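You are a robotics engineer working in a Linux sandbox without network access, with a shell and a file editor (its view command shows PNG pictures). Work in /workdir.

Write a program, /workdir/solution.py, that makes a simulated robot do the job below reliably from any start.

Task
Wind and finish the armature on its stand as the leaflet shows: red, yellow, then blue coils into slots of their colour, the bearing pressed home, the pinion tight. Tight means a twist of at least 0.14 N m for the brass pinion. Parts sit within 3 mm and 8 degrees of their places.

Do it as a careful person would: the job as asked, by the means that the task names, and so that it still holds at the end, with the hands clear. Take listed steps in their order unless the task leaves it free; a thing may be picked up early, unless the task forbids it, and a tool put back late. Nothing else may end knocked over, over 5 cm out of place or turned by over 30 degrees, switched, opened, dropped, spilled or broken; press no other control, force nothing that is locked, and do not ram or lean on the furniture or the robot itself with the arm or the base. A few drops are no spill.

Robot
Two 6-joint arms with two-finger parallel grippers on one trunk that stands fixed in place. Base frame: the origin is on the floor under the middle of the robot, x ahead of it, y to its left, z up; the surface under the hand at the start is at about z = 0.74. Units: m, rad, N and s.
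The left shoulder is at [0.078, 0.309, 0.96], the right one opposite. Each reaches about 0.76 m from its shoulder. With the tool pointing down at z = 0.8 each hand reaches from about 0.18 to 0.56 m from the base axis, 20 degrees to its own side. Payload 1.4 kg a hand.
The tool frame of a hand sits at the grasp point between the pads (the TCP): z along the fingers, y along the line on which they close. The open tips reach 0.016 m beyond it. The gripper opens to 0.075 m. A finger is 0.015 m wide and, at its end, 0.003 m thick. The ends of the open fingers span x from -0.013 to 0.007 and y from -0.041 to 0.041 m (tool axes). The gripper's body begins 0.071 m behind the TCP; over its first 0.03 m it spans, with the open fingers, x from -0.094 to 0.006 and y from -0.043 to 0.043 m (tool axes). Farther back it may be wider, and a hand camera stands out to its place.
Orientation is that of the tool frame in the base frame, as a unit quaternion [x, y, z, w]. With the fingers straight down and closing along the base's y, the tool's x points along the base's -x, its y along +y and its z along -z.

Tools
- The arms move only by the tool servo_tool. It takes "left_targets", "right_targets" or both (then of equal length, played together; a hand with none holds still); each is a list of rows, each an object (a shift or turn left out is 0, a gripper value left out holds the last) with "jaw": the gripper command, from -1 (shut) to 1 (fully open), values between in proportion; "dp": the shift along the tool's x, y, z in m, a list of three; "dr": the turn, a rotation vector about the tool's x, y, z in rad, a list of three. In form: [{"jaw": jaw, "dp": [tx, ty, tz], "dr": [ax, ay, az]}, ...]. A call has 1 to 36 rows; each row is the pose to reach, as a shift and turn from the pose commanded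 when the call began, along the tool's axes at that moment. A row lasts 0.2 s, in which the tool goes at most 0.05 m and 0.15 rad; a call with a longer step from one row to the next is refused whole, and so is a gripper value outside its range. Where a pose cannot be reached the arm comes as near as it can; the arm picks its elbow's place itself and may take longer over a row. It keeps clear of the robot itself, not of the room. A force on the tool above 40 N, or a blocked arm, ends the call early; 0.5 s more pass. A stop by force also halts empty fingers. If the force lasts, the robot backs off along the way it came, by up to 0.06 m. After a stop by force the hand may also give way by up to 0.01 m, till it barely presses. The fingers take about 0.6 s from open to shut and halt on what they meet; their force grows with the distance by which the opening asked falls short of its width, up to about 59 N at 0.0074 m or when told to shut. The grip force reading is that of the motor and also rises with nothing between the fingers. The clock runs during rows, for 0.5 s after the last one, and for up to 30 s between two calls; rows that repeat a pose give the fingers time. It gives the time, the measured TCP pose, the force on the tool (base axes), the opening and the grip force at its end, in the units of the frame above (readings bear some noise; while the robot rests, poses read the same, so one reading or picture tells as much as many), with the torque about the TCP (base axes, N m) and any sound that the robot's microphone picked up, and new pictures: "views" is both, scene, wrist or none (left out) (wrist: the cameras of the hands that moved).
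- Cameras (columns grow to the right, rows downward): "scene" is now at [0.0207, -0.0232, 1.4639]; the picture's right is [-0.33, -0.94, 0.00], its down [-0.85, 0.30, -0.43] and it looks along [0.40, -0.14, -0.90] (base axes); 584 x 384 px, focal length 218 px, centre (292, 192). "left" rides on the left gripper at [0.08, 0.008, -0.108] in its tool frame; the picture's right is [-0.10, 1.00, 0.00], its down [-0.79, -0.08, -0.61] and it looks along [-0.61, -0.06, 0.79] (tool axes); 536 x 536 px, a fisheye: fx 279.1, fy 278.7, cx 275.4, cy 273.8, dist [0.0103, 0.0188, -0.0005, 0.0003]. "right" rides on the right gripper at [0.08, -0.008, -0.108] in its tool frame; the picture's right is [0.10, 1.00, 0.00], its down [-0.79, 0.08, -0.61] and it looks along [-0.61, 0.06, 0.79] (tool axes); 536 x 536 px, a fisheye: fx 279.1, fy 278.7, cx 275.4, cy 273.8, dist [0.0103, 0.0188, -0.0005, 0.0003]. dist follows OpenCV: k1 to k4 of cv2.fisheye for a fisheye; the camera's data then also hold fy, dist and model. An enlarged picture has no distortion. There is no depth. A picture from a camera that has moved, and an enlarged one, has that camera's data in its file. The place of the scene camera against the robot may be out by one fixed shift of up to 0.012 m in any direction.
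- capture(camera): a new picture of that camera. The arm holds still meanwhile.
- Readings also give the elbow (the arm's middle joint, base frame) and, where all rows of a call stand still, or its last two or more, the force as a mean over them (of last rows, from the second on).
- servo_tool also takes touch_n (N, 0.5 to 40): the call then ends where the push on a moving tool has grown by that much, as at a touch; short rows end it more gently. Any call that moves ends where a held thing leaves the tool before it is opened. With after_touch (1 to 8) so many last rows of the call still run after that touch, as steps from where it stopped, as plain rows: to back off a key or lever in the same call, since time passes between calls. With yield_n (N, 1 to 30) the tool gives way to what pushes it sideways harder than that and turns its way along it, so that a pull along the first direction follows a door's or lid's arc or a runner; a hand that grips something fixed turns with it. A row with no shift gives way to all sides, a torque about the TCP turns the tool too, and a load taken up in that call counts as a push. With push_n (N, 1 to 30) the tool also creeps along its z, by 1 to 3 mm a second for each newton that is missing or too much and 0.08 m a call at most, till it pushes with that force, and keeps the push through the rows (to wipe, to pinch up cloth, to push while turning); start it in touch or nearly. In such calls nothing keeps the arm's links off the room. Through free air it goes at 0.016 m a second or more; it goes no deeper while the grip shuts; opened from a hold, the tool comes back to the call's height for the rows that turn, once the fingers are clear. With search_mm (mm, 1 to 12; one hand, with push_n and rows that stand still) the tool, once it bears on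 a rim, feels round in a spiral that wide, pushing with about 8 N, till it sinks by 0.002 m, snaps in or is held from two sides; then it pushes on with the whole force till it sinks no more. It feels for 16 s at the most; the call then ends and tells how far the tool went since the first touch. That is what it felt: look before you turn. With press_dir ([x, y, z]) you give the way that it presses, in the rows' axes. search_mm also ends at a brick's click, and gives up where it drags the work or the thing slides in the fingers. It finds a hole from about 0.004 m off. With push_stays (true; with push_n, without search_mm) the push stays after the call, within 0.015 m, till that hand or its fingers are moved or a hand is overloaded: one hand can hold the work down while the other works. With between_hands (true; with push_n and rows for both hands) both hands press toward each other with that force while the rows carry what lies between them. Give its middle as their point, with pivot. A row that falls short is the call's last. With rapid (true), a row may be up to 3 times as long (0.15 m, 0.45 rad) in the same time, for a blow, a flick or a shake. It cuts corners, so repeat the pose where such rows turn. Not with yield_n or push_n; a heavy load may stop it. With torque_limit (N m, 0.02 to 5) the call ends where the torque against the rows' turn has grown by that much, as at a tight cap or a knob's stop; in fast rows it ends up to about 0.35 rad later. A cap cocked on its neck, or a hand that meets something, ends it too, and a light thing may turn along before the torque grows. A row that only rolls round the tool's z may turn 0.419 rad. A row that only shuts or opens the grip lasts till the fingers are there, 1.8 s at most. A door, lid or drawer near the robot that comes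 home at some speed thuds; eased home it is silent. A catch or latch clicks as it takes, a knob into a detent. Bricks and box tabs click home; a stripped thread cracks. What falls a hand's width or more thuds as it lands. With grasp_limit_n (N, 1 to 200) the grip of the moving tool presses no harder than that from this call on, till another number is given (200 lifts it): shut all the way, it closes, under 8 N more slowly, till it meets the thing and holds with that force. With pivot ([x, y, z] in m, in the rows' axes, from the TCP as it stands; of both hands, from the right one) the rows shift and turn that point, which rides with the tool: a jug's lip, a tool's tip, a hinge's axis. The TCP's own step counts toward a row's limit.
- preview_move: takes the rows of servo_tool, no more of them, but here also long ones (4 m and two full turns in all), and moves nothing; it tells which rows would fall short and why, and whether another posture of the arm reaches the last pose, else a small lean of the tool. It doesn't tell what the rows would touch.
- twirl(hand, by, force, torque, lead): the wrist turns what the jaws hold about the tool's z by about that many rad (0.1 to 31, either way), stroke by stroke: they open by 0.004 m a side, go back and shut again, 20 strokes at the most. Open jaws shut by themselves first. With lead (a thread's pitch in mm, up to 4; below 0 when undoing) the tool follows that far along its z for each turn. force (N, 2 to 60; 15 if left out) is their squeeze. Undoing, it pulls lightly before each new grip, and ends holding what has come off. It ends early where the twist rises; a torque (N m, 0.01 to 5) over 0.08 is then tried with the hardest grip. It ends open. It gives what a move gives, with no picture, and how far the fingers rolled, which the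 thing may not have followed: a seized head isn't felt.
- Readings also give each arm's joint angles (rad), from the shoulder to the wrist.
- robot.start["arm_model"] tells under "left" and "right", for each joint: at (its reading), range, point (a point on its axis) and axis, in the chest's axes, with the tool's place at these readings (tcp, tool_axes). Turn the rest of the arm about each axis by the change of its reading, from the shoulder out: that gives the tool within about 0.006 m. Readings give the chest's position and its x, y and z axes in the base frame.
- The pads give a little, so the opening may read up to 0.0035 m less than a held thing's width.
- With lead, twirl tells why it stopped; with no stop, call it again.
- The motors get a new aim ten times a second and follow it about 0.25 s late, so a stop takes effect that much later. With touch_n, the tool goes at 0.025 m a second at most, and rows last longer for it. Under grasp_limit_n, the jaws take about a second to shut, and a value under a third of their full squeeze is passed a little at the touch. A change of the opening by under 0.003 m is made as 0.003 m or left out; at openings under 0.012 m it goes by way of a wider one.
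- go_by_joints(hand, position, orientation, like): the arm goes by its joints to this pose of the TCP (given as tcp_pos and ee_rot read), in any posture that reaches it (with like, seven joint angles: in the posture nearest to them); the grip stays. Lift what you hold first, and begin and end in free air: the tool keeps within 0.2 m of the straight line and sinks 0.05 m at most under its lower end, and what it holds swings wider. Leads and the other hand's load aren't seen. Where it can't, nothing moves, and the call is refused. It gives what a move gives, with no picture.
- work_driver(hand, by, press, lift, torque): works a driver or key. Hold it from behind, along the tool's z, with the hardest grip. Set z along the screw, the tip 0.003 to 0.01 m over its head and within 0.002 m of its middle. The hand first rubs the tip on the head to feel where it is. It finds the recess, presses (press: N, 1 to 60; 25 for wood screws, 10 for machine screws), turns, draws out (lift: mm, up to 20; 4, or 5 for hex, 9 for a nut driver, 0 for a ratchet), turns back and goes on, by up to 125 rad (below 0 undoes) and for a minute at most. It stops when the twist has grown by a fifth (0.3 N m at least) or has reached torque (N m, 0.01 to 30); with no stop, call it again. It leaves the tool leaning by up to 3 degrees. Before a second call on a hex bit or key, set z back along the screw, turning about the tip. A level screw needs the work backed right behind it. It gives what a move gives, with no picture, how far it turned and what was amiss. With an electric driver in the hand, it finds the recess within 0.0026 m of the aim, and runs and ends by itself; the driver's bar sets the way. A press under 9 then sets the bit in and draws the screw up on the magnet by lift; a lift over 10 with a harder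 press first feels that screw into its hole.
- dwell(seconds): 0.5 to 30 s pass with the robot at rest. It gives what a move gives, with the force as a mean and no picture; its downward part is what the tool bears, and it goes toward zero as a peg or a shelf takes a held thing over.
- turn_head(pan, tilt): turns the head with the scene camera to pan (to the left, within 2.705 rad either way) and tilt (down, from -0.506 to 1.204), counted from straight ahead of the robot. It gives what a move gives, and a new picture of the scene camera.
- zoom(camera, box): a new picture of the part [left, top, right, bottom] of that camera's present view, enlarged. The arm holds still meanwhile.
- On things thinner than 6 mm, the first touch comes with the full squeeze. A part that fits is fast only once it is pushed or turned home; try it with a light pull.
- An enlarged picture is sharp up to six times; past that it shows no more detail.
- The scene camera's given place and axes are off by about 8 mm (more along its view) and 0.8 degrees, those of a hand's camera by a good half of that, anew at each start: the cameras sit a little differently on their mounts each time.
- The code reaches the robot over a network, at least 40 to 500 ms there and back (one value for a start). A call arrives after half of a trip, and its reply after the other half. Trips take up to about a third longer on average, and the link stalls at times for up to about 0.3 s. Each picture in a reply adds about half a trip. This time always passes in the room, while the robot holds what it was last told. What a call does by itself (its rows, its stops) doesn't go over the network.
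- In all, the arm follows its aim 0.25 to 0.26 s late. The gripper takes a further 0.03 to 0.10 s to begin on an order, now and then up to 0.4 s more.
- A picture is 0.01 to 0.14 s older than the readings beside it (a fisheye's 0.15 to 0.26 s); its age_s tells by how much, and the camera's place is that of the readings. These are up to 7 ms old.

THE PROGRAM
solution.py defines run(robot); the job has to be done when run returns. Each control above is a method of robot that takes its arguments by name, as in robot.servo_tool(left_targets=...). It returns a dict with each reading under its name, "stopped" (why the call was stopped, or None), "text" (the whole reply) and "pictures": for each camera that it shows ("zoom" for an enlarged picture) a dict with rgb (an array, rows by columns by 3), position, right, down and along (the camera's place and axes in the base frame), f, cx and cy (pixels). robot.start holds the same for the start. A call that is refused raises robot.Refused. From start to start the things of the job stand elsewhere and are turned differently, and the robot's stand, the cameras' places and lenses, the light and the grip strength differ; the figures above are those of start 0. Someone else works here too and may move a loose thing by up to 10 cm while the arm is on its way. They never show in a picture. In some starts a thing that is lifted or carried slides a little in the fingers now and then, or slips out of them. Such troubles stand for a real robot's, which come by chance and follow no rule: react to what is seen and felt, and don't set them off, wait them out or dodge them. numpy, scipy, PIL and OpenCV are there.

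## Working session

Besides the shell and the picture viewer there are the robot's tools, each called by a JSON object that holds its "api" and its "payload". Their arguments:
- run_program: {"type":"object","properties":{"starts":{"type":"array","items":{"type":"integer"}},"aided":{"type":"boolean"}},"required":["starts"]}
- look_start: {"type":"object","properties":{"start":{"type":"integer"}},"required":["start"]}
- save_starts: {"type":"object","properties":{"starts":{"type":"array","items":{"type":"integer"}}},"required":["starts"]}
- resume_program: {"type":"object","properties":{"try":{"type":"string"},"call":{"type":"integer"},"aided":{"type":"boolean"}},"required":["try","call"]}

Start 0 reads:
clock: 0.0
left_tcp_pos: [0.2759, 0.4402, 0.9685]
left_ee_rot: [-0.005, 1.0, -0.001, -0.015]
left_force: [-0.1, 0.5, -0.1]
left_torque: [-0.01, 0.0, 0.02]
left_width: 0.075
left_finger_force: 0.1
left_joint angles: [-0.489, 0.115, 0.0, 1.754, 1.299, 1.583, -0.478]
left_elbow: [0.1042, 0.3241, 1.2221]
right_tcp_pos: [0.2929, -0.1605, 1.0193]
right_ee_rot: [-0.005, 1.0, 0.012, 0.002]
right_force: [0.0, 0.2, 1.0]
right_torque: [0.04, 0.0, 0.0]
right_width: 0.075
right_finger_force: 0.0
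right_joint angles: [0.457, 0.143, 0.0, 1.515, 1.47, 1.552, 0.449]
right_elbow: [0.1121, -0.274, 1.2211]
chest position: [0.0, 0.0, 0.9599]
chest axes: [[1.0, 0.0004, 0.0], [-0.0004, 1.0, 0.0], [0.0, 0.0, 1.0]]
head pan, tilt: [-0.335, 1.129]
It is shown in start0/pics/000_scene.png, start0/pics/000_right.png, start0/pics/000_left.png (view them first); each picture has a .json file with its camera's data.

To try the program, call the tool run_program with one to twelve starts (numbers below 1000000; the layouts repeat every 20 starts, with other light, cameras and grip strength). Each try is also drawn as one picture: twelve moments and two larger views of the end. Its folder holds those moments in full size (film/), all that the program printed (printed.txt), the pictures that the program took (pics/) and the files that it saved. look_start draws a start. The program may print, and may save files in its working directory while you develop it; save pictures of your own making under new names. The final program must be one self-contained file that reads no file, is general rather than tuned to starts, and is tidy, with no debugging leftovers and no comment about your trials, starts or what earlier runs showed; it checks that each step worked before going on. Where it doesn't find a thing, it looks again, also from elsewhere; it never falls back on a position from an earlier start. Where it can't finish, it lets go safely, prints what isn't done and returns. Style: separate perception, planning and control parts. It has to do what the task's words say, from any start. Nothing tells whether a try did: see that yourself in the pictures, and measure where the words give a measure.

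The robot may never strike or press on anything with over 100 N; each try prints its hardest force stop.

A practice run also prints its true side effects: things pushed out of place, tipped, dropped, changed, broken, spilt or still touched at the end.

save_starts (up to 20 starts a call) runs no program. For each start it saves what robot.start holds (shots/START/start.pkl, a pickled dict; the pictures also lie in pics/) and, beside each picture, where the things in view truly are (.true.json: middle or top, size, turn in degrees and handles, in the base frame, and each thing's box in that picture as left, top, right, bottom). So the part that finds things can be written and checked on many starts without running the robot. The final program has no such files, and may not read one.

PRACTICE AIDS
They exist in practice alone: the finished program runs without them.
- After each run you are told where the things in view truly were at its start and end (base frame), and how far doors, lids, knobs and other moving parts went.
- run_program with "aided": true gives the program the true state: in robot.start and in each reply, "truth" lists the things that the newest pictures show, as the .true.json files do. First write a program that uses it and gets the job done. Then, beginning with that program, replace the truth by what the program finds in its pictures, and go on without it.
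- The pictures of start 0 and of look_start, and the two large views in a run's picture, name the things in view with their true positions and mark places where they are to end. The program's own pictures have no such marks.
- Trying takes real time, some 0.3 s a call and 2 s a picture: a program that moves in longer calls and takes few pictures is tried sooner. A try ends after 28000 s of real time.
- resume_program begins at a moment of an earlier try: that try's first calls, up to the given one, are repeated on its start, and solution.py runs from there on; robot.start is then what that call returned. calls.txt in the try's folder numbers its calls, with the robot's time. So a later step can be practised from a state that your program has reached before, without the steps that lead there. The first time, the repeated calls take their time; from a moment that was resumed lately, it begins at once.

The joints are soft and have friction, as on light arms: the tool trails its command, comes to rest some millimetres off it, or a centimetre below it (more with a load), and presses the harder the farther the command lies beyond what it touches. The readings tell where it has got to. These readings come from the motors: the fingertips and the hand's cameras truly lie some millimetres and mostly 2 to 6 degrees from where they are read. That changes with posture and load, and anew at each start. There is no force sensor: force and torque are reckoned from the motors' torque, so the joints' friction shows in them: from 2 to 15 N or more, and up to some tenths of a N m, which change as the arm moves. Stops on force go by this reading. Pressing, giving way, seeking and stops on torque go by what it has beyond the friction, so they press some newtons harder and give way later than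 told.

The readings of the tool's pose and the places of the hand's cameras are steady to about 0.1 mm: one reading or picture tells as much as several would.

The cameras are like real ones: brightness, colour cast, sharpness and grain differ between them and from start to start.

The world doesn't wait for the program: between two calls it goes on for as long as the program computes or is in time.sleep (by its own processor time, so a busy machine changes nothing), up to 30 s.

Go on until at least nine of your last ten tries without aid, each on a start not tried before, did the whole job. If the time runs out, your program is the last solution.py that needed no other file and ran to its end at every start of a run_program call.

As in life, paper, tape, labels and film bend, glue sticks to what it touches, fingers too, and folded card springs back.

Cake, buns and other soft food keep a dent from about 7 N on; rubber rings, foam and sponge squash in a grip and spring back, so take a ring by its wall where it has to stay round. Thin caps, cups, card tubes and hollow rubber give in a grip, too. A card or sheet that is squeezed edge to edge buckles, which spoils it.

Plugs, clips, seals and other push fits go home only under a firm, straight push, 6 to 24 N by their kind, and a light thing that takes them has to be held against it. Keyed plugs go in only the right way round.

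```bash
cd /workdir; ls -laR . | head -50; for f in start0/pics/*.json; do echo $f; cat $f; echo; done; nproc; free -g; python3 -c "import numpy, scipy, cv2, PIL; print(numpy.__version__, scipy.__version__, cv2.__version__, PIL.__version__)"
```

```text
.:
total 16
drwxr-xr-x  4 agent agent 4096 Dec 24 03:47 .
drwxr-xr-x 22 root  root  4096 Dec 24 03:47 ..
drwxr-xr-x  2 agent agent 4096 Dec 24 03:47 pics
drwxr-xr-x  3 agent agent 4096 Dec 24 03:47 start0

./pics:
total 8
drwxr-xr-x 2 agent agent 4096 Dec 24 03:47 .
drwxr-xr-x 4 agent agent 4096 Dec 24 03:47 ..

./start0:
total 12
drwxr-xr-x 3 agent agent 4096 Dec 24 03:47 .
drwxr-xr-x 4 agent agent 4096 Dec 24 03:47 ..
drwxr-xr-x 2 agent agent 4096 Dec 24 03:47 pics

./start0/pics:
total 1000
drwxr-xr-x 2 agent agent   4096 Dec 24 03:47 .
drwxr-xr-x 3 agent agent   4096 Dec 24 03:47 ..
-rw-r--r-- 1 agent agent    276 Jan  1  1970 000_left.json
-rw-r--r-- 1 agent agent 313213 Jan  1  1970 000_left.png
-rw-r--r-- 1 agent agent    275 Jan  1  1970 000_right.json
-rw-r--r-- 1 agent agent 364425 Jan  1  1970 000_right.png
-rw-r--r-- 1 agent agent    198 Jan  1  1970 000_scene.json
-rw-r--r-- 1 agent agent 322020 Jan  1  1970 000_scene.png
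start0/pics/000_left.json
{"position": [0.1983, 0.4472, 1.0792], "right": [0.0884, 0.9961, -0.0014], "down": [0.8043, -0.0705, 0.5901], "along": [0.5876, -0.0533, -0.8074], "f": 279.1, "cx": 275.4, "cy": 273.8, "fy": 278.7, "dist": [0.0103, 0.0188, -0.0005, 0.0003], "model": "fisheye", "age_s": 0.172}
start0/pics/000_right.json
{"position": [0.2129, -0.1718, 1.1263], "right": [-0.1059, 0.9941, 0.0254], "down": [0.7832, 0.0676, 0.6182], "along": [0.6129, 0.0854, -0.7856], "f": 279.1, "cx": 275.4, "cy": 273.8, "fy": 278.7, "dist": [0.0103, 0.0188, -0.0005, 0.0003], "model": "fisheye", "age_s": 0.158}
start0/pics/000_scene.json
{"position": [0.0207, -0.0232, 1.4639], "right": [-0.3291, -0.9443, 0.0], "down": [-0.854, 0.2977, -0.4268], "along": [0.403, -0.1405, -0.9044], "f": 217.5, "cx": 292.0, "cy": 192.0, "age_s": 0.025}
2
               total        used        free      shared  buff/cache   available
Mem:               3           0           3           0           0           3
Swap:              0           0           0
2.3.5 1.16.1 4.12.0 12.3.0
```

View /workdir/start0/pics/000_scene.png

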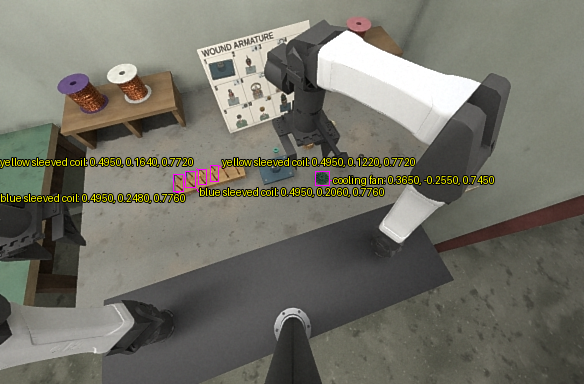

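View /workdir/start0/pics/000_right.png

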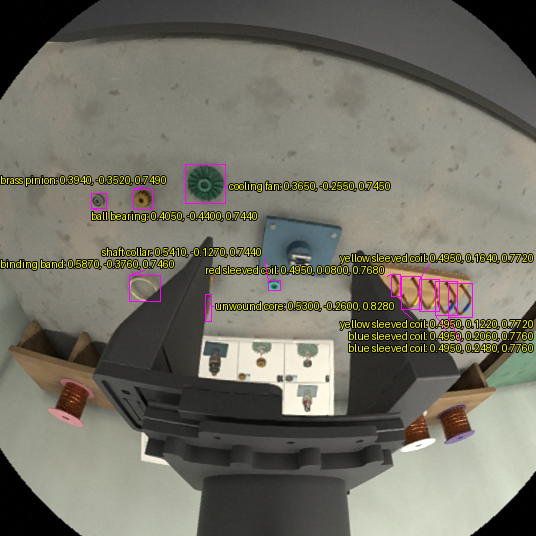

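View /workdir/start0/pics/000_left.png

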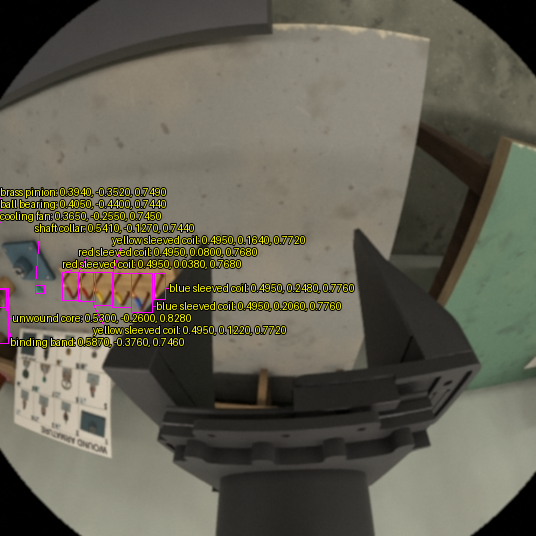

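{"api": "save_starts", "payload": {"starts": [0,1,2,3,4,5,6,7,8,9,10,11,12,13,14,15,16,17,18,19]}}

```text
shots/0: start.pkl, pics/000_scene.true.json, pics/000_right.true.json, pics/000_left.true.json
shots/1: start.pkl, pics/000_scene.true.json, pics/000_right.true.json, pics/000_left.true.json
shots/2: start.pkl, pics/000_scene.true.json, pics/000_right.true.json, pics/000_left.true.json
shots/3: start.pkl, pics/000_scene.true.json, pics/000_right.true.json, pics/000_left.true.json
shots/4: start.pkl, pics/000_scene.true.json, pics/000_right.true.json, pics/000_left.true.json
shots/5: start.pkl, pics/000_scene.true.json, pics/000_right.true.json, pics/000_left.true.json
shots/6: start.pkl, pics/000_scene.true.json, pics/000_right.true.json, pics/000_left.true.json
shots/7: start.pkl, pics/000_scene.true.json, pics/000_right.true.json, pics/000_left.true.json
shots/8: start.pkl, pics/000_scene.true.json, pics/000_right.true.json, pics/000_left.true.json
shots/9: start.pkl, pics/000_scene.true.json, pics/000_right.true.json, pics/000_left.true.json
shots/10: start.pkl, pics/000_scene.true.json, pics/000_right.true.json, pics/000_left.true.json
shots/11: start.pkl, pics/000_scene.true.json, pics/000_right.true.json, pics/000_left.true.json
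shots/12: start.pkl, pics/000_scene.true.json, pics/000_right.true.json, pics/000_left.true.json
shots/13: start.pkl, pics/000_scene.true.json, pics/000_right.true.json, pics/000_left.true.json
shots/14: start.pkl, pics/000_scene.true.json, pics/000_right.true.json, pics/000_left.true.json
shots/15: start.pkl, pics/000_scene.true.json, pics/000_right.true.json, pics/000_left.true.json
shots/16: start.pkl, pics/000_scene.true.json, pics/000_right.true.json, pics/000_left.true.json
shots/17: start.pkl, pics/000_scene.true.json, pics/000_right.true.json, pics/000_left.true.json
shots/18: start.pkl, pics/000_scene.true.json, pics/000_right.true.json, pics/000_left.true.json
shots/19: start.pkl, pics/000_scene.true.json, pics/000_right.true.json, pics/000_left.true.json
```

{"api": "look_start", "payload": {"start": 1}}

```text
clock: 0.0
left_tcp_pos: [0.3097, 0.1189, 0.9925]
left_ee_rot: [0.008, 1.0, -0.011, 0.0]
left_force: [0.3, 0.0, 0.0]
left_torque: [-0.03, -0.04, -0.03]
left_width: 0.075
left_finger_force: 0.0
left_joint angles: [0.545, 0.272, 0.0, 1.464, 1.393, 1.552, 0.529]
left_elbow: [0.138, 0.2531, 1.2141]
right_tcp_pos: [0.3428, -0.1946, 0.9705]
right_ee_rot: [-0.006, 1.0, 0.009, 0.003]
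right_force: [0.2, -0.6, 1.0]
right_torque: [0.04, -0.02, 0.05]
right_width: 0.075
right_finger_force: 0.0
right_joint angles: [0.305, 0.262, 0.0, 1.564, 1.304, 1.555, 0.293]
right_elbow: [0.1441, -0.2732, 1.215]
chest position: [-0.0001, 0.0001, 0.96]
chest axes: [[1.0, 0.0, 0.0], [0.0, 1.0, 0.0], [0.0, 0.0, 1.0]]
head pan, tilt: [-0.161, 0.981]
pictures: runs/002_start1/pics/000_scene.png, runs/002_start1/pics/000_right.png, runs/002_start1/pics/000_left.png
```

```bash
cd /workdir; for f in shots/0/pics/*.true.json; do echo $f; cat $f; echo; done; python3 -c "
import pickle
d=pickle.load(open('shots/0/start.pkl','rb'))
for k,v in d.items():
    if k!='pictures': print(k, v)
print({k:{kk:(vv if kk!='rgb' else vv.shape) for kk,vv in v.items()} for k,v in d['pictures'].items()})
"
```

```text
shots/0/pics/000_left.true.json
{"time_s": 0.0, "things": [{"name": "unwound core", "centre": [0.53, -0.26, 0.828], "size": [0.06, 0.06, 0.161], "yaw": -70.0, "tilt": 0, "foot_top_z": [0.748, 0.909], "box": [-35, 288, 8, 343]}, {"name": "red sleeved coil", "centre": [0.495, 0.038, 0.768], "size": [0.051, 0.009, 0.045], "yaw": 0.0, "tilt": 2, "foot_top_z": [0.746, 0.791], "box": [62, 272, 81, 300]}, {"name": "red sleeved coil", "centre": [0.495, 0.08, 0.768], "size": [0.051, 0.009, 0.045], "yaw": 0.0, "tilt": 2, "foot_top_z": [0.746, 0.791], "box": [78, 272, 95, 301]}, {"name": "yellow sleeved coil", "centre": [0.495, 0.122, 0.772], "size": [0.051, 0.009, 0.053], "yaw": 0.0, "tilt": 2, "foot_top_z": [0.746, 0.799], "box": [93, 272, 113, 305]}, {"name": "yellow sleeved coil", "centre": [0.495, 0.164, 0.772], "size": [0.051, 0.009, 0.053], "yaw": 0.0, "tilt": 2, "foot_top_z": [0.746, 0.799], "box": [112, 273, 131, 307]}, {"name": "blue sleeved coil", "centre": [0.495, 0.206, 0.776],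 "size": [0.051, 0.009, 0.061], "yaw": 0.0, "tilt": 2, "foot_top_z": [0.746, 0.807], "box": [131, 273, 152, 312]}, {"name": "blue sleeved coil", "centre": [0.495, 0.248, 0.776], "size": [0.051, 0.009, 0.061], "yaw": 0.0, "tilt": 2, "foot_top_z": [0.746, 0.807], "box": [154, 273, 165, 299]}, {"name": "binding band", "centre": [0.587, -0.376, 0.746], "size": [0.059, 0.059, 0.012], "yaw": -82.0, "tilt": 0, "foot_top_z": [0.74, 0.752], "box": [-12, 289, 6, 307]}, {"name": "shaft collar", "centre": [0.541, -0.127, 0.744], "size": [0.02, 0.02, 0.008], "yaw": -74.0, "tilt": 0, "foot_top_z": [0.74, 0.748], "box": [35, 285, 44, 293]}, {"name": "cooling fan", "centre": [0.365, -0.255, 0.745], "size": [0.052, 0.052, 0.01], "yaw": -73.0, "tilt": 0, "foot_top_z": [0.74, 0.75], "box": [-36, 217, -15, 243]}, {"name": "ball bearing", "centre": [0.405, -0.44, 0.744], "size": [0.021, 0.021, 0.008], "yaw": -118.0, "tilt": 0, "foot_top_z": [0.74, 0.748], "box": [-51, 244, -43, 252]}, {"name": "brass pinion", "centre": [0.394, -0.352, 0.749], "size": [0.025, 0.025, 0.017], "yaw": -117.0, "tilt": 0, "foot_top_z": [0.74, 0.757], "box": [-44, 239, -33, 251]}]}
shots/0/pics/000_right.true.json
{"time_s": 0.0, "things": [{"name": "unwound core", "centre": [0.53, -0.26, 0.828], "size": [0.06, 0.06, 0.161], "yaw": -70.0, "tilt": 0, "foot_top_z": [0.748, 0.909], "box": [205, 294, 211, 321]}, {"name": "red sleeved coil", "centre": [0.495, 0.038, 0.768], "size": [0.051, 0.009, 0.045], "yaw": 0.0, "tilt": 2, "foot_top_z": [0.746, 0.791]}, {"name": "red sleeved coil", "centre": [0.495, 0.08, 0.768], "size": [0.051, 0.009, 0.045], "yaw": 0.0, "tilt": 2, "foot_top_z": [0.746, 0.791], "box": [391, 274, 400, 296]}, {"name": "yellow sleeved coil", "centre": [0.495, 0.122, 0.772], "size": [0.051, 0.009, 0.053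], "yaw": 0.0, "tilt": 2, "foot_top_z": [0.746, 0.799], "box": [401, 276, 421, 309]}, {"name": "yellow sleeved coil", "centre": [0.495, 0.164, 0.772], "size": [0.051, 0.009, 0.053], "yaw": 0.0, "tilt": 2, "foot_top_z": [0.746, 0.799], "box": [419, 279, 439, 311]}, {"name": "blue sleeved coil", "centre": [0.495, 0.206, 0.776], "size": [0.051, 0.009, 0.061], "yaw": 0.0, "tilt": 2, "foot_top_z": [0.746, 0.807], "box": [435, 281, 457, 315]}, {"name": "blue sleeved coil", "centre": [0.495, 0.248, 0.776], "size": [0.051, 0.009, 0.061], "yaw": 0.0, "tilt": 2, "foot_top_z": [0.746, 0.807], "box": [448, 283, 472, 317]}, {"name": "binding band", "centre": [0.587, -0.376, 0.746], "size": [0.059, 0.059, 0.012], "yaw": -82.0, "tilt": 0, "foot_top_z": [0.74, 0.752], "box": [129, 275, 160, 301]}, {"name": "shaft collar", "centre": [0.541, -0.127, 0.744], "size": [0.02, 0.02, 0.008], "yaw": -74.0, "tilt": 0, "foot_top_z": [0.74, 0.748], "box": [268, 280, 280, 290]}, {"name": "cooling fan", "centre": [0.365, -0.255, 0.745], "size": [0.052, 0.052, 0.01], "yaw": -73.0, "tilt": 0, "foot_top_z": [0.74, 0.75], "box": [185, 164, 225, 203]}, {"name": "ball bearing", "centre": [0.405, -0.44, 0.744], "size": [0.021, 0.021, 0.008], "yaw": -118.0, "tilt": 0, "foot_top_z": [0.74, 0.748], "box": [91, 193, 106, 208]}, {"name": "brass pinion", "centre": [0.394, -0.352, 0.749], "size": [0.025, 0.025, 0.017], "yaw": -117.0, "tilt": 0, "foot_top_z": [0.74, 0.757], "box": [133, 189, 152, 209]}]}
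shots/0/pics/000_scene.true.json
{"time_s": 0.0, "things": [{"name": "unwound core", "centre": [0.53, -0.26, 0.828], "size": [0.06, 0.06, 0.161], "yaw": -70.0, "tilt": 0, "foot_top_z": [0.748, 0.909]}, {"name": "red sleeved coil", "centre": [0.495, 0.038, 0.768], "size": [0.051, 0.009, 0.045], "yaw": 0.0, "tilt": 2, "foot_top_z": [0.746, 0.791]}, {"name": "red sleeved coil", "centre": [0.495, 0.08, 0.768], "size": [0.051, 0.009, 0.045], "yaw": 0.0, "tilt": 2, "foot_top_z": [0.746, 0.791]}, {"name": "yellow sleeved coil", "centre": [0.495, 0.122, 0.772], "size": [0.051, 0.009, 0.053], "yaw": 0.0, "tilt": 2, "foot_top_z": [0.746, 0.799], "box": [210, 165, 218, 181]}, {"name": "yellow sleeved coil", "centre": [0.495, 0.164, 0.772], "size": [0.051, 0.009, 0.053], "yaw": 0.0, "tilt": 2, "foot_top_z": [0.746, 0.799], "box": [198, 169, 206, 184]}, {"name": "blue sleeved coil", "centre": [0.495, 0.206, 0.776], "size": [0.051, 0.009, 0.061], "yaw": 0.0, "tilt": 2, "foot_top_z": [0.746, 0.807], "box": [185, 171, 195, 187]}, {"name": "blue sleeved coil", "centre": [0.495, 0.248, 0.776], "size": [0.051, 0.009, 0.061], "yaw": 0.0, "tilt": 2, "foot_top_z": [0.746, 0.807], "box": [173, 174, 183, 191]}, {"name": "binding band", "centre": [0.587, -0.376, 0.746], "size": [0.059, 0.059, 0.012], "yaw": -82.0, "tilt": 0, "foot_top_z": [0.74, 0.752]}, {"name": "shaft collar", "centre": [0.541, -0.127, 0.744], "size": [0.02, 0.02, 0.008], "yaw": -74.0, "tilt": 0, "foot_top_z": [0.74, 0.748]}, {"name": "cooling fan", "centre": [0.365, -0.255, 0.745], "size": [0.052, 0.052, 0.01], "yaw": -73.0, "tilt": 0, "foot_top_z": [0.74, 0.75], "box": [315, 171, 329, 185]}, {"name": "ball bearing", "centre": [0.405, -0.44, 0.744], "size": [0.021, 0.021, 0.008], "yaw": -118.0, "tilt": 0, "foot_top_z": [0.74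, 0.748]}, {"name": "brass pinion", "centre": [0.394, -0.352, 0.749], "size": [0.025, 0.025, 0.017], "yaw": -117.0, "tilt": 0, "foot_top_z": [0.74, 0.757]}]}
stopped None
text clock: 0.0
left_tcp_pos: [0.2759, 0.4402, 0.9685]
left_ee_rot: [-0.005, 1.0, -0.001, -0.015]
left_force: [-0.1, 0.5, -0.1]
left_torque: [-0.01, 0.0, 0.02]
left_width: 0.075
left_finger_force: 0.1
left_joint angles: [-0.489, 0.115, 0.0, 1.754, 1.299, 1.583, -0.478]
left_elbow: [0.1042, 0.3241, 1.2221]
right_tcp_pos: [0.2929, -0.1605, 1.0193]
right_ee_rot: [-0.005, 1.0, 0.012, 0.002]
right_force: [0.0, 0.2, 1.0]
right_torque: [0.04, 0.0, 0.0]
right_width: 0.075
right_finger_force: 0.0
right_joint angles: [0.457, 0.143, 0.0, 1.515, 1.47, 1.552, 0.449]
right_elbow: [0.1121, -0.274, 1.2211]
chest position: [0.0, 0.0, 0.9599]
chest axes: [[1.0, 0.0004, 0.0], [-0.0004, 1.0, 0.0], [0.0, 0.0, 1.0]]
head pan, tilt: [-0.335, 1.129]
clock 0.0
left_tcp_pos [0.2759, 0.4402, 0.9685]
left_ee_rot [-0.005, 1.0, -0.001, -0.015]
left_force [-0.1, 0.5, -0.1]
left_torque [-0.01, 0.0, 0.02]
left_width 0.075
left_finger_force 0.1
left_joint angles [-0.489, 0.115, 0.0, 1.754, 1.299, 1.583, -0.478]
left_elbow [0.1042, 0.3241, 1.2221]
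right_tcp_pos [0.2929, -0.1605, 1.0193]
right_ee_rot [-0.005, 1.0, 0.012, 0.002]
right_force [0.0, 0.2, 1.0]
right_torque [0.04, 0.0, 0.0]
right_width 0.075
right_finger_force 0.0
right_joint angles [0.457, 0.143, 0.0, 1.515, 1.47, 1.552, 0.449]
right_elbow [0.1121, -0.274, 1.2211]
chest position [0.0, 0.0, 0.9599]
chest axes [[1.0, 0.0004, 0.0], [-0.0004, 1.0, 0.0], [0.0, 0.0, 1.0]]
head pan, tilt [-0.335, 1.129]
arm_model {'left': {'at': [-0.48939, 0.11502, 0.0, 1.75458, 1.29852, 1.58232, -0.47874], 'range': [[-2.58309, 3.01942], [-1.53589, 2.05949], [0.0, 0.0], [0.03491, 3.05433], [-1.53589, 1.53589], [0.03491, 3.10669], [-2.05949, 2.05949]], 'point': [[0.06, 0.3, -0.0409], [0.0777, 0.3094, 0.0], [0.0777, 0.3094, 0.0], [0.1044, 0.3236, 0.2623], [0.3267, 0.442, 0.2474], [0.3598, 0.4597, 0.1724], [0.3239, 0.441, 0.1382]], 'axis': [[0.0, 0.0, -1.0], [-0.4701, 0.8826, 0.0], [0.0, 0.0, 0.0], [-0.4701, 0.8826, 0.0], [-0.4701, 0.8826, 0.0], [0.8823, 0.4699, -0.0267], [0.029, 0.0024, 0.9996]], 'slides': [False, False, False, False, False, False, False], 'tcp': [0.2761, 0.4402, 0.0085], 'tool_axes': [[-0.9995, -0.0104, 0.029], [-0.0105, 0.9999, -0.0021], [-0.029, -0.0024, -0.9996]]}, 'right': {'at': [0.45728, 0.14294, 0.0, 1.51512, 1.47009, 1.55177, 0.44785], 'range': [[-2.58309, 3.01942], [-1.53589, 2.05949], [0.0, 0.0], [0.03491, 3.05433], [-1.53589, 1.53589], [0.03491, 3.10669], [-2.05949, 2.05949]], 'point': [[0.06, -0.3, -0.0409], [0.0779, -0.2911, 0.0], [0.0779, -0.2911, 0.0], [0.1117, -0.2745, 0.2613], [0.3354, -0.1645, 0.2997], [0.3717, -0.1466, 0.2263], [0.3364, -0.1633, 0.1904]], 'axis': [[0.0, 0.0, 1.0], [-0.4415, 0.8973, 0.0], [0.0, 0.0, 0.0], [-0.4415, 0.8973, 0.0], [-0.4415, 0.8973, 0.0], [-0.8972, -0.4415, -0.0134], [0.0037, 0.023, -0.9997]], 'slides': [False, False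, False, False, False, False, False], 'tcp': [0.2929, -0.1607, 0.0593], 'tool_axes': [[-0.9999, -0.0095, -0.0039], [-0.0096, 0.9997, 0.0229], [0.0037, 0.023, -0.9997]]}}
{'scene': {'position': array([ 0.0207, -0.0232,  1.4639]), 'right': array([-0.3291, -0.9443,  0.    ]), 'down': array([-0.854 ,  0.2977, -0.4268]), 'along': array([ 0.403 , -0.1405, -0.9044]), 'f': 217.5, 'cx': 292.0, 'cy': 192.0, 'age_s': 0.025, 'rgb': (384, 584, 3)}, 'right': {'position': array([ 0.2129, -0.1718,  1.1263]), 'right': array([-0.1059,  0.9941,  0.0254]), 'down': array([0.7832, 0.0676, 0.6182]), 'along': array([ 0.6129,  0.0854, -0.7856]), 'f': 279.1, 'cx': 275.4, 'cy': 273.8, 'fy': 278.7, 'dist': array([ 0.0103,  0.0188, -0.0005,  0.0003]), 'model': 'fisheye', 'age_s': 0.158, 'rgb': (536, 536, 3)}, 'left': {'position': array([0.1983, 0.4472, 1.0792]), 'right': array([ 0.0884,  0.9961, -0.0014]), 'down': array([ 0.8043, -0.0705,  0.5901]), 'along': array([ 0.5876, -0.0533, -0.8074]), 'f': 279.1, 'cx': 275.4, 'cy': 273.8, 'fy': 278.7, 'dist': array([ 0.0103,  0.0188, -0.0005,  0.0003]), 'model': 'fisheye', 'age_s': 0.172, 'rgb': (536, 536, 3)}}
```

View /workdir/runs/002_start1/pics/000_scene.png

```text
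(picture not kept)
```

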